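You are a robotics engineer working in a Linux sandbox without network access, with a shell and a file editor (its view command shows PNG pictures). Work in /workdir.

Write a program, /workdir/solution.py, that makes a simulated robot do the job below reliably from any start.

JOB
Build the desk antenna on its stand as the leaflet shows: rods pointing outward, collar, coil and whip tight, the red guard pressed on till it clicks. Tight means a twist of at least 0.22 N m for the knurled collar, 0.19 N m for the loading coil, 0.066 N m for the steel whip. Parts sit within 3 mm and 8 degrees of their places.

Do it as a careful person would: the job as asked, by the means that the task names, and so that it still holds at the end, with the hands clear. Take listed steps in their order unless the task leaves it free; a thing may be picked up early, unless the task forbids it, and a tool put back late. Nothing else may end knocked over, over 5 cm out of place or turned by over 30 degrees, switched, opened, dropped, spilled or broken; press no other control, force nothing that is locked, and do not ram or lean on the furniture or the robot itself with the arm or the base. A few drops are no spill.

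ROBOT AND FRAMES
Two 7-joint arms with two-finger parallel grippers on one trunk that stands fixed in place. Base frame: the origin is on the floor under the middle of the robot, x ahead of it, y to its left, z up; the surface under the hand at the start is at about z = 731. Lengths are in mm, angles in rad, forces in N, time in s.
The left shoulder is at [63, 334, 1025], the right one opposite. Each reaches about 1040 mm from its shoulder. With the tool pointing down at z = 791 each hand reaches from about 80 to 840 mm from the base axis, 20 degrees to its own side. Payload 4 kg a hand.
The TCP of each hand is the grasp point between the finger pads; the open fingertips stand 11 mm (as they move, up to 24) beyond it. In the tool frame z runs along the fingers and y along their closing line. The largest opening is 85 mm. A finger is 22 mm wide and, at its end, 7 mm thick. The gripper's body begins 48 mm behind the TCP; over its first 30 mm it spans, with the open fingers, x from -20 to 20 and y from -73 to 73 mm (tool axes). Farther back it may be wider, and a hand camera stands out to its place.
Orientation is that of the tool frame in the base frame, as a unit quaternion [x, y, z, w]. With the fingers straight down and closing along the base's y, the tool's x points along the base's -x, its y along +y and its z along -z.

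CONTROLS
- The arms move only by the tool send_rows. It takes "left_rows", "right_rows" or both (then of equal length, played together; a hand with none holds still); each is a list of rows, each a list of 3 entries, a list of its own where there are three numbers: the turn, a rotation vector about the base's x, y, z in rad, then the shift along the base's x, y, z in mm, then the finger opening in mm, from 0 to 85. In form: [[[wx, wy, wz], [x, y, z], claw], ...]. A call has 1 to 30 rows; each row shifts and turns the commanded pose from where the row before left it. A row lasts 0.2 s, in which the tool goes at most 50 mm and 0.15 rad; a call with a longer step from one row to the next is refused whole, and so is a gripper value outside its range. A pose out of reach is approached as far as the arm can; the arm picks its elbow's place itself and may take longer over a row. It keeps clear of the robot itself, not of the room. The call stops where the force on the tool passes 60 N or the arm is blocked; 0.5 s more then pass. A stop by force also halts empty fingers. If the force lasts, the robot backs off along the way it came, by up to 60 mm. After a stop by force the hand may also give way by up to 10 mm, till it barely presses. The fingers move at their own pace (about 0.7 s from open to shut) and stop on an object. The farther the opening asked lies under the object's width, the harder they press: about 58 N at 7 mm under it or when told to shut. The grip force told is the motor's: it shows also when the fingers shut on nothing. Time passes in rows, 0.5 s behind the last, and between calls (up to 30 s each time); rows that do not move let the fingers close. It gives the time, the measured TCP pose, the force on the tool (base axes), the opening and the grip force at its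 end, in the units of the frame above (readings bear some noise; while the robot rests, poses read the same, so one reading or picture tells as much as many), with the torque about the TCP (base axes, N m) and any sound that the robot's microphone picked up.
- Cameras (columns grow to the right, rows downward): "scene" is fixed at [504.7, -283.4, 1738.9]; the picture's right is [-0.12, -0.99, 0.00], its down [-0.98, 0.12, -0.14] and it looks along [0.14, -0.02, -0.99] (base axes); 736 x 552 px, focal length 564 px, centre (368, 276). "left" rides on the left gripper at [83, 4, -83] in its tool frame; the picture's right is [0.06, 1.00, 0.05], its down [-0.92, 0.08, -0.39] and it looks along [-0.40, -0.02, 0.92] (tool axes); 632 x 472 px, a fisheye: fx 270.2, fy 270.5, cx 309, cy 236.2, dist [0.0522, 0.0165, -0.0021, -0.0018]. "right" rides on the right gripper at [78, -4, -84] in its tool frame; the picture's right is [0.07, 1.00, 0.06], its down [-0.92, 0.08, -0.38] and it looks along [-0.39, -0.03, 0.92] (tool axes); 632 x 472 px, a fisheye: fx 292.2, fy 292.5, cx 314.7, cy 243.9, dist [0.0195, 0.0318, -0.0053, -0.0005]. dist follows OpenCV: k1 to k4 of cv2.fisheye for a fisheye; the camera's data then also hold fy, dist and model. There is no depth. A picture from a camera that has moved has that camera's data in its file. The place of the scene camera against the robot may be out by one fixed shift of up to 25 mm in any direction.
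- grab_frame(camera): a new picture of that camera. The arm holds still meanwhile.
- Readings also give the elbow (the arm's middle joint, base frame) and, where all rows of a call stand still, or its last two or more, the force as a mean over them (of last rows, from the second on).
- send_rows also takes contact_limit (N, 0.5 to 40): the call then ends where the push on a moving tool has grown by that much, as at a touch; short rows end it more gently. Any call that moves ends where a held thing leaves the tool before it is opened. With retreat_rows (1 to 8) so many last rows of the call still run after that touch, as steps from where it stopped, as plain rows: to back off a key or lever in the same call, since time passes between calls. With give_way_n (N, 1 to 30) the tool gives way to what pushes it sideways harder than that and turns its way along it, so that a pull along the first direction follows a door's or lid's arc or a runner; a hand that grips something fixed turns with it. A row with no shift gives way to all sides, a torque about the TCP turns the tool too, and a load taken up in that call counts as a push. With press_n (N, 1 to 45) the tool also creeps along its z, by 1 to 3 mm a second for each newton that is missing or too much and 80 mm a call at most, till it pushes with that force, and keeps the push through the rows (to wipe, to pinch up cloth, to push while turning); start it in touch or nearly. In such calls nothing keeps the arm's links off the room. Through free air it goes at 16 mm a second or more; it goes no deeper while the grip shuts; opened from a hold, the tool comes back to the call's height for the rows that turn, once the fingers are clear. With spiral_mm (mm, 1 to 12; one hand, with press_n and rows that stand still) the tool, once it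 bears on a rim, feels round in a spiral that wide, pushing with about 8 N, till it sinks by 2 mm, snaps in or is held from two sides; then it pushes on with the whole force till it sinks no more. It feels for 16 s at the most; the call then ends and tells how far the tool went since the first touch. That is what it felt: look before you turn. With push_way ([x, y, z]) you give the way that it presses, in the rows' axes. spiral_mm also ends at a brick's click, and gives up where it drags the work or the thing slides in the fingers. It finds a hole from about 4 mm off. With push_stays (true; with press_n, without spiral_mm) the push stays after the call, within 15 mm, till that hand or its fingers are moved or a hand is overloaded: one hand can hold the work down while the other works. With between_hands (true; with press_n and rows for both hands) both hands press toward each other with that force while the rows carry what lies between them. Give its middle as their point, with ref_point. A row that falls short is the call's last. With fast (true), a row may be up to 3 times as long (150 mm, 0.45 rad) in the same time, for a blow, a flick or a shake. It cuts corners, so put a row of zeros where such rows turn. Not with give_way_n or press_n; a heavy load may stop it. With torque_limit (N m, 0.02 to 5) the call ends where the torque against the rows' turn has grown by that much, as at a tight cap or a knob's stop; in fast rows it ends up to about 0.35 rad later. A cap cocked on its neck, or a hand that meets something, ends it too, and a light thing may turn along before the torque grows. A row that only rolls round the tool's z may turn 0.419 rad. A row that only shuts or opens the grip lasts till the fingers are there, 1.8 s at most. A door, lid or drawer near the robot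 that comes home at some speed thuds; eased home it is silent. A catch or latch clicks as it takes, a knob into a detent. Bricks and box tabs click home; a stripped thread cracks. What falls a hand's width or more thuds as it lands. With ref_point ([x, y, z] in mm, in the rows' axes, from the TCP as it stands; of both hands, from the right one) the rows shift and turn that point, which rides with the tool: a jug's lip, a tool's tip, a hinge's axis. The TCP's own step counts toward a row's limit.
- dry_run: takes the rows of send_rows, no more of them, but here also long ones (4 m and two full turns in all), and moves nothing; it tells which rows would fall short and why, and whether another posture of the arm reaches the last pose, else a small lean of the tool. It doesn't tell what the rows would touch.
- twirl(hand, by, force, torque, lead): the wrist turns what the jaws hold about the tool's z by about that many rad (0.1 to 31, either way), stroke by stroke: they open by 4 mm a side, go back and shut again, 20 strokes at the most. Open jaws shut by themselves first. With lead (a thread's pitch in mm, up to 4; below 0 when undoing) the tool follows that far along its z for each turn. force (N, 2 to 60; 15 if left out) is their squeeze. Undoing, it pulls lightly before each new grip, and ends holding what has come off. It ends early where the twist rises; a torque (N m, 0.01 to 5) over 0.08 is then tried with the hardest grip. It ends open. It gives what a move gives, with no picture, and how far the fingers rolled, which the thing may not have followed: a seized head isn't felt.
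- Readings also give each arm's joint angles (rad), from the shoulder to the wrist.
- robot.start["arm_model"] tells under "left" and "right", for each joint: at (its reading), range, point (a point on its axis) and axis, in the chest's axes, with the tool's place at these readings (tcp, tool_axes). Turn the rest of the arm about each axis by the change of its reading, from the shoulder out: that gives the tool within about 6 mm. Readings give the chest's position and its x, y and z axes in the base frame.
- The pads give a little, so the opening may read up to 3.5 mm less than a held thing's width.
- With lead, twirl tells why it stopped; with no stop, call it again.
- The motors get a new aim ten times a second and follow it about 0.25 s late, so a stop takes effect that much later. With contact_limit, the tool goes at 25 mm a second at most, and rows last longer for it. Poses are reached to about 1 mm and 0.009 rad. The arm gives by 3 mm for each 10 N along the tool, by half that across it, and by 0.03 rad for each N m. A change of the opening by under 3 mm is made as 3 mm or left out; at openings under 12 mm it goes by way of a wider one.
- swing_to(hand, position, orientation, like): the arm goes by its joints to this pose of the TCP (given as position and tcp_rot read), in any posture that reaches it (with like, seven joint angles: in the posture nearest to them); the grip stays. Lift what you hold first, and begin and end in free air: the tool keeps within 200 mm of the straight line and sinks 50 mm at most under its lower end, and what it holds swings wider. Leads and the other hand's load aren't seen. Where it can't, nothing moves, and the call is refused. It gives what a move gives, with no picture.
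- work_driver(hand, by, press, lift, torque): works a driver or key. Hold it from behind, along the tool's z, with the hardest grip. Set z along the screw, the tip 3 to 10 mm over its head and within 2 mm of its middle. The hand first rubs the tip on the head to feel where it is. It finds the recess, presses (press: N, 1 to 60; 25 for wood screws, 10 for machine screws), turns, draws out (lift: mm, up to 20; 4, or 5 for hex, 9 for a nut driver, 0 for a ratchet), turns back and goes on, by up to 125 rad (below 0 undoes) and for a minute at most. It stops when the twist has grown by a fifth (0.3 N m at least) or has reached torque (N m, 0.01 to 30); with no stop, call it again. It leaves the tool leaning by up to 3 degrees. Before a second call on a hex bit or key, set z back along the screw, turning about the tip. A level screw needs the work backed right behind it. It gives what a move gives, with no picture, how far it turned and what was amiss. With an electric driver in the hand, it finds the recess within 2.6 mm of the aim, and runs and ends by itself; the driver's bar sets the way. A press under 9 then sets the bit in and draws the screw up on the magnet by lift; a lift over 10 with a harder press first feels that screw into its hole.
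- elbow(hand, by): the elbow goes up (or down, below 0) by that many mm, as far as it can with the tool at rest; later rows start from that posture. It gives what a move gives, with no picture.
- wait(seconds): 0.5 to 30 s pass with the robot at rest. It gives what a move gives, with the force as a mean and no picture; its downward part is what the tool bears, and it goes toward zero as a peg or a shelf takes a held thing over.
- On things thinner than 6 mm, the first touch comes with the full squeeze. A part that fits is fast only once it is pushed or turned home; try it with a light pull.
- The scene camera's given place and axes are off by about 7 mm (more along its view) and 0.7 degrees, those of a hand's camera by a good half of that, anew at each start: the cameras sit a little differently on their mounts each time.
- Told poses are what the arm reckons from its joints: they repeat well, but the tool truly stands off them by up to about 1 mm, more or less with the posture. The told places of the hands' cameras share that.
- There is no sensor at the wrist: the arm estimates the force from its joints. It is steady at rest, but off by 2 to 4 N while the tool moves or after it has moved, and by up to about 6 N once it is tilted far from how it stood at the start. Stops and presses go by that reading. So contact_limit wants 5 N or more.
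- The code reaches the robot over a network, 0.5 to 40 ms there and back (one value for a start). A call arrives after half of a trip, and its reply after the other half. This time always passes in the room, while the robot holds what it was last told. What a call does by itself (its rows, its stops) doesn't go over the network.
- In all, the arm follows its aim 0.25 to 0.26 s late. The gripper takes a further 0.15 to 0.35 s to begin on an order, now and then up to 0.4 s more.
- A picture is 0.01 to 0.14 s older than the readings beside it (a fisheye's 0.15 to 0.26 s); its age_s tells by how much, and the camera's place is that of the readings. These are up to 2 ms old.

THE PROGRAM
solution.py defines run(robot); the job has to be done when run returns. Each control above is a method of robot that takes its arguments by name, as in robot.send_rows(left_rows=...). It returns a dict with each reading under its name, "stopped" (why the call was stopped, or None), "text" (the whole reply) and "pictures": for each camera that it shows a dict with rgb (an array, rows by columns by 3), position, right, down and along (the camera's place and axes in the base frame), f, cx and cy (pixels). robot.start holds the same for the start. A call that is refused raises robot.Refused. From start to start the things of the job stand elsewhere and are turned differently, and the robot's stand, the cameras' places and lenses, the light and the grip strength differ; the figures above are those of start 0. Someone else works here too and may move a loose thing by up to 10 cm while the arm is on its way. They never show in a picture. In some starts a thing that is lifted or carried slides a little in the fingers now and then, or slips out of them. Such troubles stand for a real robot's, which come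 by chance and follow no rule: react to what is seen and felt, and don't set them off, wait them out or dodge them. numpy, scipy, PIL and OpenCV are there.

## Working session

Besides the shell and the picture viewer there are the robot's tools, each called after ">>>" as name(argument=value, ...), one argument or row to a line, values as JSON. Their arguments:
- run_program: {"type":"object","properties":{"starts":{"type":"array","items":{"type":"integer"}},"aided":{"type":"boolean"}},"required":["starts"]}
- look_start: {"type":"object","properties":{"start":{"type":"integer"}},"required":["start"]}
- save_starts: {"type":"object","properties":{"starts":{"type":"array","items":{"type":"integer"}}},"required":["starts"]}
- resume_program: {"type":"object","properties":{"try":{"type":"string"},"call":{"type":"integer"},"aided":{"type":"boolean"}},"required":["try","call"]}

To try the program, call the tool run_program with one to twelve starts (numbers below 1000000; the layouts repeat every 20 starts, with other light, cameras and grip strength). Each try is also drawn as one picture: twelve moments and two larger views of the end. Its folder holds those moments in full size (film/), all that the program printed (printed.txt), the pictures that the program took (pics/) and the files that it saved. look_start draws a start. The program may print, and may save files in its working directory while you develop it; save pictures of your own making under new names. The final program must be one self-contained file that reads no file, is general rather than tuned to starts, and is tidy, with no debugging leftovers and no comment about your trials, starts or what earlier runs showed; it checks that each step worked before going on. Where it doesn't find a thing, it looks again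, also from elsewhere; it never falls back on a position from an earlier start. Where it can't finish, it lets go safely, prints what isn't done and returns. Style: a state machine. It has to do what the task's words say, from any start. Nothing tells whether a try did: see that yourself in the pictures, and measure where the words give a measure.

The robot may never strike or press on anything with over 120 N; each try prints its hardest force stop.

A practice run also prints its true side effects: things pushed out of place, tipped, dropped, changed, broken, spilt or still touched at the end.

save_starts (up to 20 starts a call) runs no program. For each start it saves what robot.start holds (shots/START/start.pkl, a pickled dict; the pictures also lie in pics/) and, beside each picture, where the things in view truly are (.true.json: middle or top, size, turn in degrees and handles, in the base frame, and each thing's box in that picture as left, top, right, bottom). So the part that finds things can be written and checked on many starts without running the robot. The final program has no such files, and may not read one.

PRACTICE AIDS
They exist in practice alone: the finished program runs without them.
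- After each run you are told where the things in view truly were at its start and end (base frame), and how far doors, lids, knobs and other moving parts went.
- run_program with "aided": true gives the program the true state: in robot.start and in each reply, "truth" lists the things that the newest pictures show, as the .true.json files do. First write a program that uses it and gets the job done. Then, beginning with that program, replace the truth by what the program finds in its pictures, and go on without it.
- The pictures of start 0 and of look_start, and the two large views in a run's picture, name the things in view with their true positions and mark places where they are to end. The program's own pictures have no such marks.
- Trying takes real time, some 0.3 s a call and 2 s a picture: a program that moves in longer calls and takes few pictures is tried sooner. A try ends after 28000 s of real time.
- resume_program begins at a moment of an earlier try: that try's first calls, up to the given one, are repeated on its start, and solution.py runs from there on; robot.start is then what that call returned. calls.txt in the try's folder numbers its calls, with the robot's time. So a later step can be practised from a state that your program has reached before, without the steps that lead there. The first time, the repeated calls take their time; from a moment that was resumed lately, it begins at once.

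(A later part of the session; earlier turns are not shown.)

```bash
cd /workdir && cat src/i_job.py
```

```text
# ---------------------------------------------------------------- the job

@dataclass(frozen=True)
class Step:
    """A step of the leaflet. Heights are those of the part's foot over the table, at the nominal size."""
    kind: Kind
    ledges: tuple           # where it may catch on its way down; the first is the top of what takes it
    seat: float
    travel: float = 0.0     # how far above its seat it may stop before it is screwed or pressed
    pitch: float = 0.0
    turns: float = 0.0
    tight: float = 0.0      # the least twist in N m


STEPS = [
    Step(SLEEVE, (162, 92, 76), 22),
    Step(HUB, (162, 92), 76),
    *[Step(ROD, (94,), 80)] * 4,
    Step(DISC, (162, 132), 106),
    Step(COLLAR, (162, 132), 120, travel=10.5, pitch=1.5, turns=6.7, tight=0.22),
    Step(INSULATOR, (162,), 134),
    Step(COIL, (162,), 152, travel=7.5, pitch=1.0, turns=5.1, tight=0.19),
    Step(WHIP, (203,), 196, travel=5.0, pitch=0.8, turns=3.6, tight=0.066),
    Step(GUARD, (288,), 278, travel=4.0),
]
SURVEY = [(430, -720, 0), (450, -400, 0), (450, -60, 0), (640, 0, 23), (640, -270, 23), (640, -530, 23), (620, -780, 23)]
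SEEN = 0.22                 # the least match of a thing that is really there
SPARE_TURNS = 6             # how much longer than it should a part is screwed at the most
TRIES = 10                  # how often one step may go wrong

State = Enum('State', 'SURVEY CALIBRATE FIND CHOOSE PICK SET_DOWN CARRY INSERT STEADY SCREW TIGHTEN RELEASE PRESS CHECK '
                      'RECOVER SEARCH WITHDRAW DONE')


class Gauge:
    """Measures a twist. The torque reading has a new error after each move, so it takes many readings."""
    SCATTER = 0.11

    def __init__(self):
        self.idle, self.loaded = [], []

    def twist(self, count):
        """The mean twist in the last so many readings, and its standard error."""
        return np.mean(self.loaded[-count:]) - np.mean(self.idle), self.SCATTER * math.sqrt(1 / count + 1 / len(self.idle))

    def proves(self, least):
        return any(twist - 3.3 * error > least for twist, error in map(self.twist, range(1, len(self.loaded) + 1)))


class Builder:
    """The state machine. Each state is the method of its name, which returns the next state."""

    def __init__(self, robot):
        self.bench = Bench()
        self.arm, self.room = Arm(robot, self.bench, 'right'), Room(self.bench)
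        self.helper = Helper(Arm(robot, self.bench, 'left'), self.room)
        self.views = []
        self.stand, self.loose, self.mounted = None, [], []
        self.part = self.plan = None
        self.hold = None            # the tool in the frame of the part, while it is in the hand
        self.looks_held = None      # the part in the tool's frame as the camera has it
        self.mounting = False       # whether the part goes to the stand, or to a better place on the table
        self.target = None
        self.arc = (0.0, 0.0)       # the angles between which the hand swings while it screws
        self.above = 0.0            # how far the part still has to be screwed down
        self.turns, self.gauge = 0.0, Gauge()
        self.unsure = []            # lying parts whose ends have not been told apart yet
        self.put_aside = []
        self.shunned = []           # holds that failed in this step
        self.troubles, self.failed = 0, None

    @property
    def step(self):
        return STEPS[min(len(self.mounted), len(STEPS) - 1)]

    @property
    def scale(self):
        return self.bench.scale

    def run(self, state=State.SURVEY, last=(State.DONE,)):
        while state not in last:
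            try:
                state = getattr(self, state.name.lower())()
            except (Trouble, self.arm.robot.Refused) as trouble:
                self.troubles, self.failed = self.troubles + 1, state
                print(f'{self.step.kind.name}, {state.name.lower()}: {trouble}')
                if self.troubles > TRIES:
                    raise CannotFinish(str(trouble))
                if self.part and state is not State.WITHDRAW:
                    state = State.RECOVER

    def give_up(self):
        """Puts down what is in the hand and takes the hand away."""
        self.troubles = TRIES - 3
        with contextlib.suppress(CannotFinish):
            if self.part:
                self.run(State.RECOVER, (State.CHOOSE, State.SEARCH))
            if self.stand:
                self.run(State.WITHDRAW)

    # ------------------------------------------------------------ moving and looking

    def travel(self, goal, opening=SHUT):
        """Takes the hand, with what it holds, to a pose."""
        load = np.zeros((0, 4))
        if self.hold:
            points = self.hold.inverse()(self.part.kind.shape.hull * self.scale)
            points = points[np.unique(np.round(points / 7), axis=0, return_index=True)[1]]
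            load = np.column_stack([points, np.ones(len(points))])
        path = free_way(self.arm, goal, opening, self.room.obstacles(self.hold and self.part), load)
        self.arm.asked = opening
        self.arm.follow(path, rest=2)

    def look_at(self, point, distance, side=EZ):
        """A picture of a point from about that far off on one side of it."""
        camera, ray = np.array([80.0, 0, -84]), unit(np.array([-0.2, 0, 1]))
        leans = [np.zeros(3), *(angle * DEG * level(way * DEG) for angle in (12, 25, 40) for way in range(0, 360, 45))]
        axes = [hand(spin * DEG, lean) for spin in range(0, 360, 30) for lean in leans]
        tools = [Pose(point - R @ (camera + ray * distance * far), R) for far in (1, 1.3, 1.7, 2.4) for R in axes]
        costs = strain(tools) + [25 * angle_between(-tool.R @ ray, side) ** 2 - 4 * -tool.R[2, 2]
                                 + 8 * length(tool(camera) - point) / distance
                                 + 0.5 * length(tool.R - self.arm.tool.R) for tool in tools]
        order = np.argsort(costs)[:400]
        gaps = self.room.obstacles().clearance([tools[i] for i in order], (25, OPEN), airborne=True)
        costs = costs[order] + excess(gaps, 29, 10)
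        for i in np.argsort(costs)[:24:8]:
            if np.isfinite(costs[i]):
                with contextlib.suppress(NoWay):
                    self.travel(tools[order[i]], SHUT if self.hold else OPEN)
                    return self.arm.look()
        raise NoWay('no free place to look from')

    def look_round(self, point, distance, slant, ways):
        """Pictures of a point from some ways round it, in degrees from its far side."""
        for way in ways:
            with contextlib.suppress(NoWay):
                yield self.look_at(point, distance, unit(EZ + slant * level(bearing(point - SHOULDER) + way * DEG)))

    def nominal(self, height):
        return self.bench.table + height * self.scale

    # ------------------------------------------------------------ getting to know the bench

    def survey(self):
        self.helper.park()
        for back in (0, 60):
            for x, y, lean in SURVEY:
                self.travel(Pose(np.array([x - back, y + back, 1000.0]), hand(0, -lean * DEG * EY)), OPEN)
                self.views.append(self.arm.look())
            found = find_stand(self.views)
            if found:
                self.stand = found
                self.room.things = [found]
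                return State.CALIBRATE
        raise CannotFinish('the stand was not found')

    def calibrate(self):
        """Looks at the stand with the hand spun and leant, which shows how the camera is mounted."""
        outward = bearing(self.stand.pose.p - SHOULDER)
        above = self.stand.pose.p + (162 * self.scale + 50) * EZ - 20 * level(outward)
        for spin, lean, way in ((-110, 0, 0), (-90, 27, 180), (-30, 0, 0), (0, 30, -90), (50, 0, 0), (90, 27, 0), (150, 0, 0)):
            R = hand(outward + spin * DEG, lean * DEG * level(outward + way * DEG))
            with contextlib.suppress(NoWay):
                self.travel(within_reach(Pose(above - 2 * lean * unit(R[:, 2] * [1, 1, 0]), R), 690))
                self.views.append(self.arm.look())
        calibrate(self.bench, [self.stand], self.views, (12, 9, 6, 4, 3))
        square_up(self.stand, self.views)
        if match(self.stand, self.views) < SEEN:
            raise CannotFinish('the camera could not be calibrated on the stand')
        return State.FIND

    def vacant(self, points):
        """Which points lie on the bench and not on a known thing."""
        free = within_bench(points[:, 0], points[:, 1])
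        for thing in self.room.things:
            free &= np.linalg.norm((points - middle_of(thing, self.bench))[:, :2], axis=1) > thing.kind.size + 3
        return free

    def find(self):
        wanted = [HUB, SLEEVE, COLLAR, ROD, ROD, ROD, ROD, COIL, GUARD, FULL_HOLDER, DISC, INSULATOR]
        views, self.room.things = self.views, [self.stand]
        for again in (False, True):
            if again and wanted:
                self.room.carve(self.views)
                views = list(self.sweep(np.array([550, -400, self.bench.table]), 650))
            for kind in dict.fromkeys(wanted):
                ups = rests(kind) if again else [EX] if kind in (COIL, GUARD) else [EZ]
                found = detect(kind, views, ups, self.vacant, 3 + wanted.count(kind))
                kit = np.mean([thing.pose.p for thing in self.room.things], 0)
                found = [(score - length(thing.pose.p - kit) ** 2 / 1e6 * (kind is INSULATOR), thing)
                         for score, thing in found if score > SEEN + 0.08 * (kind.colour == 'pale')]
                for _, thing in sorted(found, key=lambda pair: -pair[0])[:wanted.count(kind)]:
                    wanted.remove(kind)
                    self.room.things.append(thing)
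        self.unsure = [thing for thing in self.room.things if thing.kind in (COIL, GUARD)]
        calibrate(self.bench, [thing for thing in self.room.things if thing not in self.unsure], self.views, (4, 3, 2, 1.5))
        square_up(self.stand, self.views)
        for holder in [thing for thing in self.room.things if thing.kind is FULL_HOLDER]:
            holder.kind = HOLDER
            self.room.things.append(Thing(WHIP, holder.pose.shifted(WHIP_IN_HOLDER.p * self.scale)))
        self.loose = [thing for thing in self.room.things if thing.kind in GRIPS]
        self.room.carve(self.views)
        return State.CHOOSE

    def sweep(self, around, radius):
        """Pictures of the bench within some distance of a point, the nearest first."""
        points = [np.array([x, y, self.bench.table]) for x in (380, 580, 780) for y in range(-900, 200, 200)]
        points = [point for point in points if length(point - around) < radius]
        while points:
            around = points.pop(int(np.argmin([length(point - around) for point in points])))
            with contextlib.suppress(NoWay):
                yield self.look_at(around, 260)

    def tell_ends(self, thing):
        """A close look shows which end of a lying part is its top."""
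        self.part = thing
        view = self.look_at(middle_of(thing, self.bench), 135)
        views = [view.without(self.in_front(thing, view))]
        orient(thing, views, ON_TABLE)
        if match(thing, views) < SEEN:
            raise Trouble(f'the {thing.kind.name} is no longer where it was')
        self.unsure.remove(thing)

    # ------------------------------------------------------------ choosing the next move

    def sockets(self, hub):
        return [hub * Pose((socket + 4 * EZ) * self.scale, turn(bearing(socket) * EZ)) for socket in SOCKETS]

    def seats(self, step):
        """The poses in which a part is in its place."""
        if step.kind is ROD:
            return [pose for pose in self.sockets(self.mounted[1].pose)
                    if all(length(pose.p - rod.pose.p) > 10 for rod in self.mounted[2:])]
        count = step.kind.folds or 24
        return [self.stand.pose * Pose(step.seat * self.scale * EZ, turn(2 * math.pi * i / count * EZ)) for i in range(count)]

    def seat_like(self, pose):
        return min(self.seats(self.step), key=lambda seat: length(seat.R - pose.R))

    def rise(self, step):
        """How far the hand goes straight up from a mounted part."""
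        return self.scale * max(step.ledges[0] - step.seat, step.kind.shape.high[2] - max(GRIPS[step.kind][0].floor, 0)) + 12

    def plan_mounting(self, thing):
        return best_plan(thing, self.seats(self.step), self.rise(self.step), True, self.room.obstacles(thing),
                         self.scale, self.shunned)

    def places(self, thing, up, count=5):
        """Poses of a part in some roomy places, with its side 'up' on top."""
        poses = [resting(thing.kind, up, yaw * DEG, self.bench) for yaw in range(0, 360, 15)]
        return [pose.shifted(spot - pose.R @ thing.kind.shape.middle * [1, 1, 0])
                for spot in self.room.free_spots(thing, self.stand, count) for pose in poses]

    def plan_putting(self, thing, targets, obstacles):
        """A plan to put a part down. A rod that is hard to reach may be taken with the hand leaning sideways."""
        for roll in (0, -20, 20)[:3 if thing.kind is ROD else 1] if targets else ():
            tipped = Pose(abs(roll) / 10 * thing.pose.R[2]).turned(turn(roll * DEG * EX), 15 * EZ)
            plan = best_plan(thing, targets, HOVER, False, obstacles, self.scale, self.shunned, tipped)
            if plan:
                return replace(plan, cost=plan.cost + 0.2 * abs(roll))
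        return None

    def plan_moving(self, thing, also=()):
        """A plan to stand a part upright in a roomy place, or else to lay it there so that it can be stood up."""
        obstacles, upright = self.room.obstacles(thing, also=also), self.places(thing, EZ)
        plan = self.plan_putting(thing, upright, obstacles)
        if plan or thing.pose.R[2, 2] > 0.9:
            return plan
        plan = self.plan_putting(thing, self.places(thing, EX), obstacles)
        if plan and thing.kind is self.step.kind:
            lying = self.places(thing, EX, 2)[::2]
            sequels = [self.plan_putting(Thing(thing.kind, pose), upright, obstacles) for pose in lying]
            least = min([np.inf, *(sequel.cost for sequel in sequels if sequel)])
            handy = [pose for pose, sequel in zip(lying, sequels) if sequel and sequel.cost < least + 6]
            plan = self.plan_putting(thing, handy, obstacles) or plan
        return plan and replace(plan, cost=plan.cost + 3)

    def hemmed_in(self):
        """The loose parts that would be hard to get at once the hub and its rods are on."""
        hub = self.seats(STEPS[1])[0]
        antenna = [Thing(HUB, hub), *(Thing(ROD, pose) for pose in self.sockets(hub))]
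        for thing in self.loose:
            near = length(middle_of(thing, self.bench) - self.stand.pose.p) < 230
            if near and thing not in self.put_aside and thing.kind not in (SLEEVE, HUB):
                now, then = self.plan_moving(thing), self.plan_moving(thing, antenna)
< truncated lines 287-446 >
...   before = [thing.pose for thing in things]
        fit_together(things, sights, ON_TABLE[:2 + (len(things) > 2)], (5, 3, 2, 1.5), self.stand.pose.p)
        seen = max(match(thing, views, 0.05) for thing, views in zip(things, sights))
        if seen < 0.6 * SEEN or length(self.stand.pose.p - before[0].p) > 8:
            for thing, pose in zip(things, before):
                thing.pose = pose
            return False
        return True

    def seek_stand(self):
        """Looks for the stand from farther off, when it is not where it was."""
        things, was = [self.stand, *self.mounted], self.stand.pose.p
        self.arm.rise(60)
        held = [Thing(self.part.kind, self.hold.inverse())] if self.hold else []
        views = [view.without([Thing(thing.kind, view.tool * thing.pose) for thing in held])
                 for view in self.look_round(was, 430, 0.3, (110, -110))] or [self.arm.look()]
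        for score, found in detect(STAND, views, [EZ], lambda points: np.linalg.norm(points - was, axis=1) < 160)[:1]:
            if score > 0.7 * SEEN:
                options = [[Thing(thing.kind, thing.pose.turned(turn(yaw * DEG * EZ), was).shifted(found.pose.p - was))
                            for thing in things] for yaw in range(0, 360, 3)]
                best = max(options, key=lambda option: sum(match(thing, views) for thing in option[2:7] or option[:1]))
                for thing, seen in zip(things, best):
                    thing.pose = seen.pose
                return
        raise Trouble('the stand is no longer where it was')

    def stroke(self, tool, axis, rise):
        """From which angle to which the hand can swing easily about the post."""
        angles = np.arange(-18, 19) * 10 * DEG
        tools = [tool.turned(turn(angle * EZ), axis) for angle in angles]
        costs = column_costs(tools, rise, self.plan.width + 10, self.room.obstacles(self.part))
        costs += [100 * (abs(spin_of(other) - spin_of(tool) - angle) > 1) for other, angle in zip(tools, angles)]
        first = last = 18
        while last - first < 23:
            below, above = (costs[i] if 0 <= i < len(costs) else np.inf for i in (first - 1, last + 1))
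            if min(below, above) > min(costs[18], 5) + 3 and last - first >= 4:
                break
            first, last = (first - 1, last) if below < above else (first, last + 1)
        return angles[last], angles[first]

    def carry(self):
        arm, step = self.arm, self.step
        target = self.best_place(self.seats(step), self.rise(step))
        back = self.stroke(target * self.hold, target.p, self.rise(step))[0] if step.pitch else 0.0

        def hover():
            return (target.turned(turn(back * EZ), target.p) * self.hold).shifted(((step.ledges[0] - step.seat) * self.scale + 10) * EZ)

        for again in (False, True):
            self.travel(hover())
            view = arm.look()
            self.update_hold(view)
            if self.locate_stand(view) or again:
                break
            self.seek_stand()
            target = self.best_place(self.seats(step), self.rise(step))
        self.target = target = self.seat_like(target)
        arm.settle(hover())
        return State.INSERT

    def insert(self):
        """Lowers the part, and feels for the way where it catches."""
        arm, step = self.arm, self.step
        ledges = [self.nominal(height) for height in (*step.ledges, step.seat + 4)]
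        last, stuck = np.inf, 0
        while stuck < 4:
            above = self.lower(self.target.p[2], ledges)
            caught = above > last - 1.5
            if caught:
                self.update_hold(arm.look())
                above = self.held_pose().p[2] - self.target.p[2]
            if above < (step.travel * self.scale + 0.8 if step.travel else 9.0 if caught else 2.0):
                self.above = above
                return State.STEADY if step.pitch else State.RELEASE
            if caught:
                stuck += 1
                if step.kind is HUB and stuck % 2:
                    self.wiggle(4 * stuck * DEG)
                elif arm.stay(3, press_n=9, spiral_mm=2 + stuck, push_way=[0, 0, -1]) and step.travel and stuck > 1:
                    self.hold = self.hold.shifted(max(above - step.travel * self.scale, 0) * EZ)
            last = above
        raise Trouble('the part does not go down into its place')

    def wiggle(self, angle):
        """Turns the part to and fro under a light push till it sinks."""
        height = self.held_pose().p[2]
        for by in (angle, -angle, -angle, angle):
            tool, part = self.arm.tool, self.held_pose()
            self.arm.follow([tool.turned(turn(by * i / 6 * EZ), part.p) for i in range(1, 7)], press_n=6, push_way=[0, 0, -1])
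            if self.held_pose().p[2] < height - 2:
                return

    def swing(self, angle, drop=0.0, **options):
        """Turns the hand about the post, and reads the torque."""
        arm, count = self.arm, math.ceil(abs(angle) / 0.14 + 1e-6)
        arm.follow([arm.tool.turned(turn(angle * t * EZ), self.target.p).shifted(-drop * t * EZ)
                    for t in np.arange(1, count + 1) / count], **options)
        return arm.moment(self.target.p)

    def loosen_grip(self):
        self.arm.grip(self.plan.width + 8)
        self.gauge.idle.append(self.arm.moment(self.target.p))

    def stroke_angle(self):
        middle = sum(self.arc) / 2
        return middle + wrap(bearing((self.held_pose().R @ self.target.R.T)[:, 0]) - middle)

    def follow_stand(self):
        self.locate_stand(self.arm.look())
        self.target = Pose(self.seat_like(self.target).p, self.target.R)

    def centre_hand(self):
        tool = (self.target * self.hold).turned(turn(self.stroke_angle() * EZ), self.target.p)
        self.arm.settle(tool.shifted(self.above * EZ), 0.6)

    def steady(self):
        """The left hand holds the stand down."""
        self.helper.hold(self.stand)
        self.follow_stand()
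        self.arc = self.stroke(self.target * self.hold, self.target.p, 0)
        self.above, self.turns, self.gauge = max(self.above, 0), 0.0, Gauge()
        return State.SCREW

    def screw(self):
        """A long stroke with a grip that slips when the part is down."""
        arm, step, gauge = self.arm, self.step, self.gauge
        begin, end = self.arc
        if self.turns > step.turns + SPARE_TURNS:
            raise Trouble('the part does not get tight')
        if self.turns:
            self.helper.press()
            gauge.idle.append(self.swing(begin - self.stroke_angle(), rest=2))
            self.follow_stand()
            self.centre_hand()
            arm.squeeze(self.plan.width, 30)
        first = self.stroke_angle()
        drop = min(self.above, step.pitch * (first - end) / (2 * math.pi))
        gauge.loaded = [self.swing(end - first, drop, torque_limit=0.9 if self.helper.holding else 0.3)]
        turned = max(first - self.stroke_angle(), 0.3)
        self.above -= drop * min(turned / (first - end), 1)
        self.turns += turned / (2 * math.pi)
        self.loosen_grip()
        resists = gauge.twist(1)[0] > 0.3 or turned < first - end - 0.1
        return State.TIGHTEN if resists or self.turns > step.turns else State.SCREW

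    def tighten(self):
        """Short strokes with the hardest grip, till the twist is surely enough or the pads have slipped for long."""
        tight, gauge, angle = self.step.tight, self.gauge, 0.1 if self.helper.holding else 0.03
        gauge.loaded = []
        self.swing(self.arc[1] - self.stroke_angle())
        while self.turns < self.step.turns + SPARE_TURNS:
            gauge.idle += [self.swing(angle) for _ in range(7)]
            self.follow_stand()
            self.centre_hand()
            self.arm.grip(SHUT)
            for _ in range(7):
                if not gauge.proves(tight):
                    gauge.loaded.append(self.swing(-angle))
                    self.turns += angle / (2 * math.pi)
            self.loosen_grip()
            twist, error = gauge.twist(len(gauge.loaded))
            if gauge.proves(0.9 * tight) or len(gauge.loaded) > 20 and error < 0.3 * tight < twist - 0.5 * tight:
                self.swing(-self.stroke_angle())
                self.centre_hand()
                return State.RELEASE
            if twist < 0.5 * tight:
                break
        return State.SCREW

    def release(self):
        self.let_go(8 if self.step.kind is ROD else 14, self.rise(self.step))
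        self.part.pose = self.target
        self.helper.leave()
        return State.PRESS if self.step.kind is GUARD else State.CHECK

    def press(self):
        """Pushes the guard down with the shut fingertips, harder and harder, till it clicks."""
        arm, top = self.arm, self.target(GUARD.shape.high[2] * self.scale * EZ)
        outward = bearing(top - SHOULDER)
        axes = [hand(outward + spin * DEG, lean * DEG * level(outward - 90 * DEG)) for spin in (0, 90) for lean in range(0, 25, 3)]
        tools = [Pose(top + 8 * EZ - fingertip(SHUT) * R[:, 2], R) for R in axes]
        over = tools[np.argmin(strain(tools) + [100 * length(lean_of(tool)) ** 2 for tool in tools])]
        self.travel(over.shifted(8 * EZ))
        arm.settle(over, 0.5)
        arm.heard = ''
        arm.shift(-5 * EZ, 2)
        while not arm.heard and arm.force[2] < 50 and arm.tool.p[2] > over.p[2] - 16:
            arm.follow([arm.tool.shifted(arm.give() - (2.5 if arm.force[2] < 25 else 1.2) * EZ)], rest=2)
        arm.lift_off()
        arm.rise(25)
        arm.grip(OPEN)
        if not any(sound in arm.heard for sound in ('click', 'snap')):
            raise Trouble('the guard does not click')
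        return State.CHECK

    def in_place(self, view):
        """Whether a picture shows the part on its seat."""
        part = self.part
        self.locate_stand(view)
        part.pose = self.seat_like(part.pose)
        droop = [[0, 0, 0, *part.pose.R[:, 1]]] * (part.kind is ROD)
        seen = fit(Thing(part.kind, part.pose), [view], np.vstack([RISING, SPINNING, *droop]), about=part.pose.p)
        if match(seen, [view], 0.3) < 0.6 * SEEN or length(seen.pose.p - part.pose.p) > 2.5 + len(droop):
            return False
        part.pose = Pose(part.pose.p, turn(bearing(seen.pose.R[:, 0]) * EZ))
        return True

    def check(self):
        part = self.part
        views = itertools.chain([self.arm.look()], self.look_round(middle_of(part, self.bench), 220, 0.6, (110, -110, 180)))
        if not any(map(self.in_place, views)):
            raise Trouble('the part does not show in its place')
        print(f'{part.kind.name}: in place')
        self.loose.remove(part)
        self.mounted.append(part)
        self.part, self.shunned, self.troubles = None, [], 0
        return State.CHOOSE

    # ------------------------------------------------------------ when something went wrong

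    def recover(self):
        """Tries again with the part if it is still in the hand, or else frees the hand to look for it."""
        arm, part = self.arm, self.part
        self.helper.leave()
        if self.hold and arm.width > 2:
            if self.failed is State.CARRY and self.troubles % 2:
                return State.CARRY
            if self.failed in (State.CARRY, State.INSERT, State.SET_DOWN) and self.plan.targets != [part.pose]:
                self.plan = replace(self.plan, targets=[part.pose])
                self.shunned.append(self.plan.hold)
                if self.failed is State.INSERT:
                    self.lift()
                return State.SET_DOWN
            if arm.asked == SHUT:
                self.lower(part.pose.p[2], ())
        if self.hold:
            part.pose, self.hold = self.held_pose(), None
        if self.failed not in (State.CHOOSE, State.SEARCH):
            arm.grip(max(arm.asked, self.plan.opening))
            arm.rise(self.rise(self.step) if part.pose.p[2] > self.nominal(60) else HOVER)
        return State.SEARCH

    def search(self):
        """Looks for the part in hand: round where it was last, then farther and farther off."""
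        part, kind = self.part, self.part.kind
        for group in (self.loose, self.unsure, self.room.things):
            if part in group:
                group.remove(part)
        place = np.array([*middle_of(part, self.bench)[:2], self.bench.table])
        near = self.look_round(place, 270 + 150 * (length(place - self.stand.pose.p) < 100), 0.45, (90, 180, -90))
        views, tried = [], []
        for view in itertools.chain(near, self.sweep(place, 1200)):
            views = [view, *views[:3]]
            for score, thing in self.on_post(kind, views) + detect_anywhere(kind, views, self.room.things)[:2] if views[1:] else ():
                middle = middle_of(thing, self.bench)
                if score > 0.8 * SEEN and all(length(middle - other) > 15 for other in tried):
                    tried.append(middle)
                    if self.examine(thing):
                        part.pose = thing.pose
                        self.loose.append(part)
                        self.room.things.append(part)
                        return State.CHOOSE
        raise CannotFinish(f'the {kind.name} was not found')

    def on_post(self, kind, views):
        """The best match of the part on its way into its place, where it may have fallen or caught."""
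        step = self.step
        options = [Thing(kind, seat.shifted(height * EZ)) for seat in self.seats(step)[:4 if kind.folds else 1]
                   for height in np.arange(0, (step.ledges[0] - step.seat) * self.scale + 1, 1.5) if kind is step.kind]
        return sorted(((match(thing, views) - 0.1, thing) for thing in options), key=lambda pair: -pair[0])[:1]

    def examine(self, thing):
        """Close pictures from three sides show how a part lies. Tells whether it is really there."""
        middle = middle_of(thing, self.bench)
        others = list(self.room.things)
        self.room.things.append(thing)
        try:
            views = [*self.look_round(middle, 160, 0.6, (110, -110)), *self.look_round(middle, 160, 0, (0,))]
            views = [view.without(self.in_front(thing, view)) for view in views]
        finally:
            self.room.things = others
        return len(views) > 1 and settle_pose(thing, views) > SEEN

    def withdraw(self):
        away = self.stand.pose.p + 300 * level(bearing(SHOULDER - self.stand.pose.p) + 60 * DEG)
        self.travel(within_reach(Pose(np.array([max(away[0], 380), away[1], self.bench.table + 330]),
                                      hand(bearing(away - SHOULDER)))), OPEN)
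        return State.DONE


def run(robot):
    builder = Builder(robot)
    try:
        builder.run()
        print('The antenna is built.')
    except CannotFinish as reason:
        builder.give_up()
        print(f'Stopped: {reason}. Not done:', ', '.join(step.kind.name for step in STEPS[len(builder.mounted):]))
```

```bash
cd /workdir && sed -n 285,448p src/i_job.py
```

```text
            if near and thing not in self.put_aside and thing.kind not in (SLEEVE, HUB):
                now, then = self.plan_moving(thing), self.plan_moving(thing, antenna)
                if now and (not then or then.cost > now.cost + 3):
                    yield thing

    def candidates(self, wanted):
        """Groups of parts of which one should be taken next, the most pressing first."""
        if not self.mounted:
            yield from ([thing] for thing in self.hemmed_in())
        yield wanted
        for thing in sorted(self.loose, key=lambda thing: length(thing.pose.p - wanted[0].pose.p)):
            if thing not in wanted + self.put_aside and length(thing.pose.p - wanted[0].pose.p) < 150:
                yield [thing]

    def choose(self):
        if len(self.mounted) == len(STEPS):
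            return State.WITHDRAW
        while self.unsure:
            self.tell_ends(self.unsure[0])
        kind = self.step.kind
        wanted = [thing for thing in self.loose if thing.kind is kind]
        if not wanted:
            self.part = Thing(kind, Pose(np.array([550, -400, self.bench.table])))
            return State.SEARCH
        for group in self.candidates(wanted):
            options = []
            for thing in group:
                plan = self.plan_mounting(thing) if thing.kind is kind else None
                options += [(plan.cost, True, thing, plan)] if plan else []
            for thing in group if min([np.inf, *(option[0] for option in options)]) > 10 else ():
                plan = self.plan_moving(thing)
                options += [(plan.cost + 9 + 20 * self.put_aside.count(thing), False, thing, plan)] if plan else []
            if options:
                _, self.mounting, self.part, self.plan = min(options, key=lambda option: option[0])
                return State.PICK
        self.part = wanted[0]
        raise Trouble(f'no way to take hold of the {kind.name}')

    # ------------------------------------------------------------ taking and putting

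    def held_pose(self):
        return self.arm.tool * self.hold.inverse()

    def in_front(self, thing, view):
        """The known things that are nearer to the camera than this one."""
        def distance(other):
            return length(middle_of(other, self.bench) - view.camera.p)
        return [other for other in self.room.things if other.kind not in (STAND, HOLDER) and distance(other) < distance(thing)]

    def pick(self):
        arm, part, plan = self.arm, self.part, self.plan
        self.travel((part.pose * plan.tipped * plan.hold).shifted(HOVER * EZ), plan.opening)
        view = arm.look()
        views = [view.without(self.in_front(part, view))]
        seen = fit(Thing(part.kind, part.pose), views, ON_TABLE, (5, 3, 2, 1.5))
        if match(seen, views, 0.2) < 0.7 * SEEN or length(seen.pose.p - part.pose.p) > 4:
            raise Trouble(f'the {part.kind.name} is no longer where it was')
        part.pose = seen.pose
        grasp = part.pose * plan.tipped * plan.hold
        self.shunned.append(plan.hold)
        arm.settle(grasp.shifted(HOVER * EZ), 1.0)
        for _ in range(2):
            if not arm.follow(straight(arm.tool, grasp, 5), contact_limit=8):
                break
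        if length(grasp.p - arm.tool.p) > 3:
            raise Trouble('the hand met something on its way down')
        arm.settle(grasp, 0.5)
        arm.take(plan.width)
        self.hold = centred((part.pose * plan.tipped).inverse() * arm.tool, plan.hold)
        self.note_hold(arm.look())
        self.shunned.pop()
        if self.mounting and self.over_seat():
            return State.INSERT
        self.lift()
        return State.CARRY if self.mounting else State.SET_DOWN

    def over_seat(self):
        """Whether the part has come to lie right on its way into its place."""
        part = self.part.pose
        self.target = self.seat_like(part)
        return length((self.target.p - part.p)[:2]) < 3 and length(self.target.R - part.R) < 0.2

    def lift(self):
        """Lifts the part straight up; gently and clear of the post if it is on the stand."""
        part = self.held_pose()
        if length((part.p - self.stand.pose.p)[:2]) > 35:
            self.arm.shift(HOVER * EZ, 12)
            return
        goal = self.arm.tool.shifted(max(self.nominal(self.step.ledges[0]) + 12 - part.p[2], 5) * EZ)
        if all(self.arm.follow(straight(self.arm.tool, goal, 5), contact_limit=9) for _ in range(2)):
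            raise Trouble('the part does not come off the stand')

    def note_hold(self, view):
        """Notes how the part looks in the hand right after it was taken."""
        across = unit(np.cross(view.tool.R[:, 1], view.tool(20 * EZ) - view.camera.p))
        seen = fit(Thing(self.part.kind, self.held_pose()), [view], np.array([[*across, 0, 0, 0]]), FINE)
        self.looks_held = view.tool.inverse() * seen.pose

    def update_hold(self, view):
        """Follows a part that has plainly slid down or tilted between the pads."""
        tool, kind = view.tool, self.part.kind
        if kind in (ROD, WHIP):         # these show too few edges
            return
        closing, pads, was = tool.R[:, 1], tool((fingertip(view.opening) - 8) * EZ), tool * self.looks_held
        down = unit(np.cross(closing, np.cross(closing, EZ)))
        freedoms = np.array([[*down, 0, 0, 0], [0, 0, 0, *closing]])

        def merit(thing):
            return match(thing, [view], 0.1)

        options = [Thing(kind, was.shifted(slide * down).turned(turn(tilt * DEG * closing), pads))
                   for slide in range(0, 13, 2) for tilt in range(-8, 9, 4)]
        best = max((fit(one, [view], freedoms, FINE, pads) for one in sorted(options, key=merit)[-4:]), key=merit)
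        change = best.pose * was.inverse()
        if (change(pads) - pads) @ down > 2.2 and merit(best) > 1.25 * merit(Thing(kind, was)) + 0.05:
            self.hold = (change * self.held_pose()).inverse() * tool
            self.looks_held = tool.inverse() * best.pose

    def lower(self, goal, ledges):
        """Goes straight down till the part touches something, slowly where a touch is to be expected."""
        path, drop = [self.arm.tool], self.arm.tool.p[2] - self.held_pose().p[2]
        while path[-1].p[2] - drop > goal - 2.5:
            foot = path[-1].p[2] - drop
            path.append(path[-1].shifted(-EZ * (1.2 if any(-6 < foot - z < 7 for z in (*ledges, goal)) else 5)))
        if len(path) > 1:
            self.arm.follow(path[1:], contact_limit=7)
        return self.held_pose().p[2] - goal

    def let_go(self, spare, rise):
        self.part.pose, self.hold = self.held_pose(), None
        self.arm.grip(self.plan.width + spare)
        self.arm.rise(rise)

    def best_place(self, targets, rise):
        options = placings(self.hold, targets, rise, self.plan.width + 8, self.room.obstacles(self.part))
        options = options or placings(self.plan.hold, targets, rise, self.plan.width + 8, self.room.obstacles(self.part))
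        if not options:
            raise Trouble('no room to put the part')
        return options[0][1]

    def set_down(self):
        target = self.best_place(self.plan.targets, HOVER)
        self.travel((target * self.hold).shifted(30 * EZ))
        self.update_hold(self.arm.look())
        self.arm.settle((target * self.hold).shifted(22 * EZ), 0.6)
        if self.lower(target.p[2], [target.p[2] + 5]) > 2:
            self.lower(target.p[2], ())
        self.let_go(16, HOVER)
        self.part.pose = target.shifted((self.part.pose.p - target.p) * [1, 1, 0])
        self.put_aside.append(self.part)
        if self.put_aside.count(self.part) > TRIES:
            raise CannotFinish(f'no good hold on the {self.part.kind.name}')
        return State.CHOOSE

    # ------------------------------------------------------------ mounting

    def locate_stand(self, view):
        """Brings the stand and what is on it to where a picture shows them. Tells whether it does."""
        things = [self.stand, *self.mounted]
        held = [Thing(self.part.kind, self.held_pose() if self.hold else self.part.pose)]
        sights = [[view.without(things[i + 1:] + held)] for i in range(len(things))]
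        before = [thing.pose for thing in things]
        fit_together(things, sights, ON_TABLE[:2 + (len(things) > 2)], (5, 3, 2, 1.5), self.stand.pose.p)
        seen = max(match(thing, views, 0.05) for thing, views in zip(things, sights))
```

```bash
cd /workdir && cat src/a_head.py src/c_kit.py src/f_arm.py
```

```text
"""Builds the desk antenna on its stand with the right arm.

Lengths are in mm, angles in rad unless a name says otherwise. The parts are found by fitting
solid models to pictures of the hand camera, whose mounting is first calibrated on the stand.
"""
import contextlib
import copy
import itertools
import math
from dataclasses import dataclass, field, replace
from enum import Enum
from functools import cached_property

import cv2
import numpy as np
from scipy import ndimage
from scipy.spatial import cKDTree
from scipy.spatial.transform import Rotation

DEG = math.pi / 180
EX, EY, EZ = np.eye(3)


# ---------------------------------------------------------------- geometry

def turn(vector):
    """Rotation matrix of a rotation vector."""
    return cv2.Rodrigues(np.asarray(vector, float))[0]


def turn_vector(matrix):
    return Rotation.from_matrix(matrix).as_rotvec()


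def unit(v):
    return v / (np.linalg.norm(v, axis=-1, keepdims=True) + 1e-12)


def length(v):
    return float(np.linalg.norm(v))


def wrap(angle, period=2 * math.pi):
    return (angle + period / 2) % period - period / 2


def level(angle):
    """Horizontal unit vector."""
    return np.array([math.cos(angle), math.sin(angle), 0.0])


def bearing(v):
    return math.atan2(v[1], v[0])


def angle_between(a, b):
    return math.atan2(length(np.cross(a, b)), float(a @ b))


def turn_onto(a, b):
    """The smallest rotation that takes direction a to direction b."""
    return turn(unit(np.cross(a, b)) * angle_between(a, b))


@dataclass(frozen=True, eq=False)
class Pose:
    p: np.ndarray
    R: np.ndarray = field(default_factory=lambda: np.eye(3))

    def __call__(self, points):
        return np.asarray(points) @ self.R.T + self.p

    def __mul__(self, other):
        return Pose(self(other.p), self.R @ other.R)

    def inverse(self):
        return Pose(-self.p @ self.R, self.R.T)

    def shifted(self, by):
        return Pose(self.p + by, self.R)

    def turned(self, matrix, about):
        return Pose(about + matrix @ (self.p - about), matrix @ self.R)



# ---------------------------------------------------------------- the kit

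ALONG_ROD = Pose(21.0 * EZ, turn(90 * DEG * EY))
SOCKETS = [21.5 * level(i * 90 * DEG) for i in range(4)]


def centred_box(x, y, z0, z1, colour=None, at=np.zeros(3), sharp=True):
    return Box(at + [-x / 2, -y / 2, z0], at + [x / 2, y / 2, z1], colour, sharp)


@dataclass(frozen=True, eq=False)
class Kind:
    name: str
    folds: int              # how many turns about its axis look the same; 0 for a round thing
    colour: str             # the blob that it makes in a picture: its colour,
    height: float           # the height of its middle
    size: float             # and its radius
    shape: Shape


STAND = Kind('stand', 4, 'black', 20, 60, Shape(
    [Cone(0, 19, 60, colour='black'), Cone(19, 22, 60, 57, 'black', rims=(1,)), Cone(22, 76, 11, rims=(1,)),
     centred_box(14.5, 14.5, 76, 92), Cone(92, 131, 4.8, rims=()), Cone(131, 161.5, 2.8, rims=(1,))], step=3.0))
SLEEVE = Kind('sleeve', 0, 'copper', 28, 20, Shape(
    [Cone(0, 52, 15.5, colour='copper')], [Cone(0, 50.5, 11.7), Cone(50.5, 52, 11.7, 13.4, rims=(1,))]))
HUB = Kind('hub', 4, 'blue', 11, 27, Shape(
    [centred_box(64, 20.8, 0, 18, 'blue'), centred_box(20.8, 64, 0, 18, 'blue'),
     centred_box(28, 28, 0, 18, 'blue', sharp=False)],
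    [centred_box(15.2, 15.2, 0, 18), *(centred_box(15, 15, 4, 17.2, at=at) for at in SOCKETS),
     *(centred_box(18, 18, 17.2, 18, at=at, sharp=False) for at in SOCKETS)]))
ROD = Kind('rod', 1, 'yellow', 15, 11, Shape(
    [centred_box(14, 14, 0, 26, 'yellow'), Cone(7, 16, 3.3, colour='yellow', rims=(1,), frame=ALONG_ROD),
     Cone(16, 88.5, 1.6, rims=(), frame=ALONG_ROD), Cone(88.5, 98.3, 2.5, colour='black', frame=ALONG_ROD)]))
DISC = Kind('disc', 0, 'pale', 8, 27, Shape(
    [Cone(0, 7.8, 27, colour='pale'), Cone(7.8, 14, 12.8, colour='pale')], [Cone(0, 14, 5.3)]))
COLLAR = Kind('collar', 0, 'yellow', 9, 15, Shape([Cone(0, 14, 14.7, colour='yellow')], [Cone(0, 14, 5.3)]))
INSULATOR = Kind('insulator', 0, 'pale', 15, 12, Shape(
    [Cone(0, 18, 12, colour='pale')], [Cone(0, 16.7, 3.5), Cone(16.7, 18, 3.5, 5, rims=())]))
COIL = Kind('coil', 0, 'wound', 22, 15, Shape(
    [Cone(0, 8, 13, colour='black', rims=(0,)), Cone(8, 36, 13, colour='wound', rims=()),
     Cone(36, 41, 13, colour='black', rims=(1,)), Cone(41, 44, 13, 8.5, 'black', rims=(1,)),
     Cone(44, 51, 2.5, rims=(1,))], [Cone(0, 10, 3.5, rims=(0,))], step=1.4))
WHIP = Kind('whip', 0, 'steel', 17, 11, Shape(
    [Cone(0, 30, 8), Cone(30, 36, 8, 2.3, rims=()), Cone(36, 92, 2.3, rims=(1,))]))
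HOLDER = Kind('whip holder', 0, 'grey', 6, 24, Shape(
    [Cone(0, 6, 24, colour='grey'), Cone(6, 19, 11, colour='grey')]))
WHIP_IN_HOLDER = Pose(6.0 * EZ)
FULL_HOLDER = Kind('whip in its holder', 0, 'grey', 6, 24, Shape(
    [*HOLDER.shape.solids, *(Cone(*s.z, *s.r, rims=s.rims, frame=WHIP_IN_HOLDER) for s in WHIP.shape.solids)]))
GUARD = Kind('guard', 0, 'red', 9, 9, Shape(
    [Cone(0, 15.3, 7, colour='red', rims=(0,)), Cone(15.3, 18, 7, 4.2, 'red', rims=(1,))],
    [Cone(0, 10, 2.8, rims=(0,))], step=1.0))


@dataclass(eq=False)
class Thing:
    kind: Kind
    pose: Pose


# ---------------------------------------------------------------- the arm

SHOULDER = np.array([61.0, -335.0, 1025.0])
UPPER_ARM, FOREARM, WRIST_TO_TCP = 420.8, 314.4, 309.5
FINGERS_DOWN = np.diag([1.0, -1.0, -1.0])
EASY_SPIN = 25 * DEG                    # the hand's spin against the arm's bearing with the wrist mid-range
OPEN, SHUT = 85.0, 0.0


class Trouble(Exception):
    """A step went wrong and may be tried again."""


class NoWay(Trouble):
    """The arm cannot get to a pose, and has not moved."""


class CannotFinish(Exception):
    """There is no way to go on."""


def stacked(poses):
    return np.array([pose.p for pose in poses]), np.array([pose.R for pose in poses])


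def dot(a, b):
    return (a * b).sum(-1)


def elbows(wrists, swivel):
    """Where the elbow is when it is swung outward by an angle."""
    way = unit(wrists - SHOULDER)
    span = np.clip(np.linalg.norm(wrists - SHOULDER, axis=1, keepdims=True), 245, 734)
    along = (UPPER_ARM ** 2 - FOREARM ** 2 + span ** 2) / (2 * span)
    right = unit(np.cross(way, EZ))
    out = math.cos(swivel) * np.cross(right, way) + math.sin(swivel) * right
    return SHOULDER + along * way + np.sqrt(UPPER_ARM ** 2 - along ** 2) * out


def excess(value, easy, limit):
    """A cost that grows from 0 at an easy value to 10 at the limit, and is endless beyond."""
    part = np.maximum((value - easy) / (limit - easy), 0)
    return np.where(part > 1, np.inf, 10 * part ** 2)


def strain(tools, least_bend=0.25):
    """How awkward each tool pose is for the arm."""
    p, R = stacked(tools)
    fingers, closing = R[:, :, 2], R[:, :, 1]
    wrists = p - WRIST_TO_TCP * fingers
    span = np.linalg.norm(wrists - SHOULDER, axis=1)
    costs = []
    for swivel in (0, 20 * DEG, 40 * DEG, 60 * DEG):
        elbow = elbows(wrists, swivel)
        forearm = unit(wrists - elbow)
        hinge = unit(np.cross(forearm, fingers))
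        roll, bend, spin = np.arccos(np.clip([dot(unit(np.cross(elbow - SHOULDER, forearm)), hinge),
                                              dot(forearm, fingers), -dot(hinge, closing)], -1, 1))
        costs.append(excess(roll, 1.5, 2.5) + excess(bend, 1.7, 1.98) + excess(bend, 0.7, least_bend)
                     + excess(spin, 1.5, 2.75) + 4 * (swivel - 35 * DEG) ** 2)
    return np.min(costs, 0) + excess(span, 680, 729) + excess(span, 360, 280) + excess(wrists[:, 0], 260, 170)


def hand(spin, lean=np.zeros(3)):
    """The tool's axes: fingers down, spun about the vertical, then leant by a rotation vector."""
    return turn(lean) @ turn(spin * EZ) @ FINGERS_DOWN


def lean_of(tool):
    return unit(np.cross(-EZ, tool.R[:, 2])) * angle_between(-EZ, tool.R[:, 2])


def spin_of(tool, near=0.0):
    """The hand's spin, counted so that the wrist's last joint is within half a turn of an angle."""
    middle = bearing(tool.p - WRIST_TO_TCP * tool.R[:, 2] - SHOULDER) + EASY_SPIN + near
    return middle + wrap(bearing(turn(-lean_of(tool)) @ tool.R[:, 0]) - middle)


def within_reach(pose, span=712.0):
    """The pose, drawn in level toward the shoulder as far as the arm needs."""
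    wrist = pose.p - WRIST_TO_TCP * pose.R[:, 2] - SHOULDER
    over = length(wrist[:2]) - math.sqrt(max(span ** 2 - wrist[2] ** 2, 1e4))
    return pose.shifted(-max(over, 0) * level(bearing(wrist)))


def straight(a, b, step, angle=0.13):
    """The poses after a on the straight way to b."""
    swing = turn_vector(b.R @ a.R.T)
    count = max(1, math.ceil(length(b.p - a.p) / step), math.ceil(length(swing) / angle))
    return [Pose(a.p + t * (b.p - a.p), turn(t * swing) @ a.R) for t in np.arange(1, count + 1) / count]


class Arm:
    """One of the robot's arms. The left one is worked through its mirror image, as if it were the right one."""

    def __init__(self, robot, bench, side):
        self.robot, self.bench, self.side, self.reply = robot, bench, side, robot.start
        self.mirror = np.array([1.0, 1.0 if side == 'right' else -1.0, 1.0])
        self.asked = OPEN
        self.strength = 58.0
        self.heard = ''

    def reading(self, name):
        return self.reply[f'{self.side}_{name}']

    @property
    def tool(self):
        axes = Rotation.from_quat(self.reading('tcp_rot')).as_matrix()
        return Pose(self.mirror * self.reading('position'), axes * np.outer(self.mirror, self.mirror))

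    @property
    def spin(self):
        return spin_of(self.tool, self.reading('joint angles')[6])

    @property
    def width(self):
        return self.reading('grip_width')

    @property
    def force(self):
        return self.mirror * self.reading('ft_force')

    def moment(self, axis):
        """The torque on the tool about a vertical axis, in N m."""
        return self.reading('wrist_torque')[2] + np.cross(self.tool.p - axis, self.force)[2] / 1000

    def look(self):
        picture = self.robot.grab_frame(camera=self.side)['pictures'][self.side]
        return View(picture, self.tool, self.width, self.bench)

    def wait(self, seconds=0.5):
        self.reply = self.robot.wait(seconds=seconds)

    def rows(self, path):
        return [[(turn_vector(b.R @ a.R.T) * self.mirror * self.mirror[1]).tolist(), ((b.p - a.p) * self.mirror).tolist(),
                 float(self.asked)] for a, b in zip([self.tool, *path], path)]

    def follow(self, path, rest=0, **options):
        """Takes the tool through some poses. Tells whether a limit among the options ended that."""
        rows = self.rows([*path, *[path[-1]] * rest])
        for first in range(0, len(rows), 30):
            self.reply = self.robot.send_rows(**{self.side + '_rows': rows[first:first + 30]}, **options)
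            self.heard += str(self.reply.get('heard') or '')
            stopped = self.reply['stopped']
            if stopped and 'left the tool' in stopped and self.width < 2:
                raise Trouble('the part slipped out of the fingers')
            if stopped and not options:
                raise Trouble('the arm was stopped: ' + stopped)
            if stopped:
                return True
        return False

    def can_follow(self, path):
        answer = self.robot.dry_run(**{self.side + '_rows': self.rows(path[::-(len(path) // 30 + 1)][::-1])})
        return self.side + ' hand would fall short' not in answer

    def rise(self, by):
        self.follow([within_reach(pose, 730) for pose in straight(self.tool, self.tool.shifted(by * EZ), 15)], rest=1)

    def shift(self, by, step=25.0, **options):
        return self.follow(straight(self.tool, self.tool.shifted(by), step), **options)

    def give(self):
        """The level shift that eases the sideways force on a tool that presses down."""
        return 0.2 * self.force * [1, 1, 0] * (self.force[2] > 10)

    def lift_off(self):
        """Takes a downward push off, till the tool is clear."""
        clear = self.tool.p[2] + 5
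        for _ in range(20):
            if self.tool.p[2] < clear:
                self.shift(self.give() + 6 * EZ, contact_limit=40)

    def stay(self, rows, **options):
        return self.follow([self.tool] * rows, **options)

    def grip(self, opening):
        self.asked = min(max(opening, SHUT), OPEN)
        self.stay(1)

    def squeeze(self, width, force):
        self.grip(width - 7 * force / self.strength)

    def take(self, width):
        self.grip(SHUT)
        self.strength = max(self.reading('grip_force'), 25)
        if not max(width - 3.5, 2) < self.width < width + 2:
            raise Trouble(f'the fingers shut to {self.width:.0f} mm instead of {width:.0f}')

    def settle(self, goal, within=0.3):
        """Corrects the small errors that the sticking joints leave after a move."""
        for _ in range(7):
            tool = self.tool
            off, swing = goal.p - tool.p, turn_vector(goal.R @ tool.R.T)
            if length(off * [1, 1, 0.4]) < within and length(swing) < within / 35:
                return
            gain = 1.0 if length(off) > 2.5 or length(swing) > 0.03 else 0.65
            self.follow(straight(tool, Pose(tool.p + gain * off, turn(gain * swing) @ tool.R), 20))
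        if length(goal.p - self.tool.p) > 3:
            raise Trouble('the arm does not reach its aim')
```

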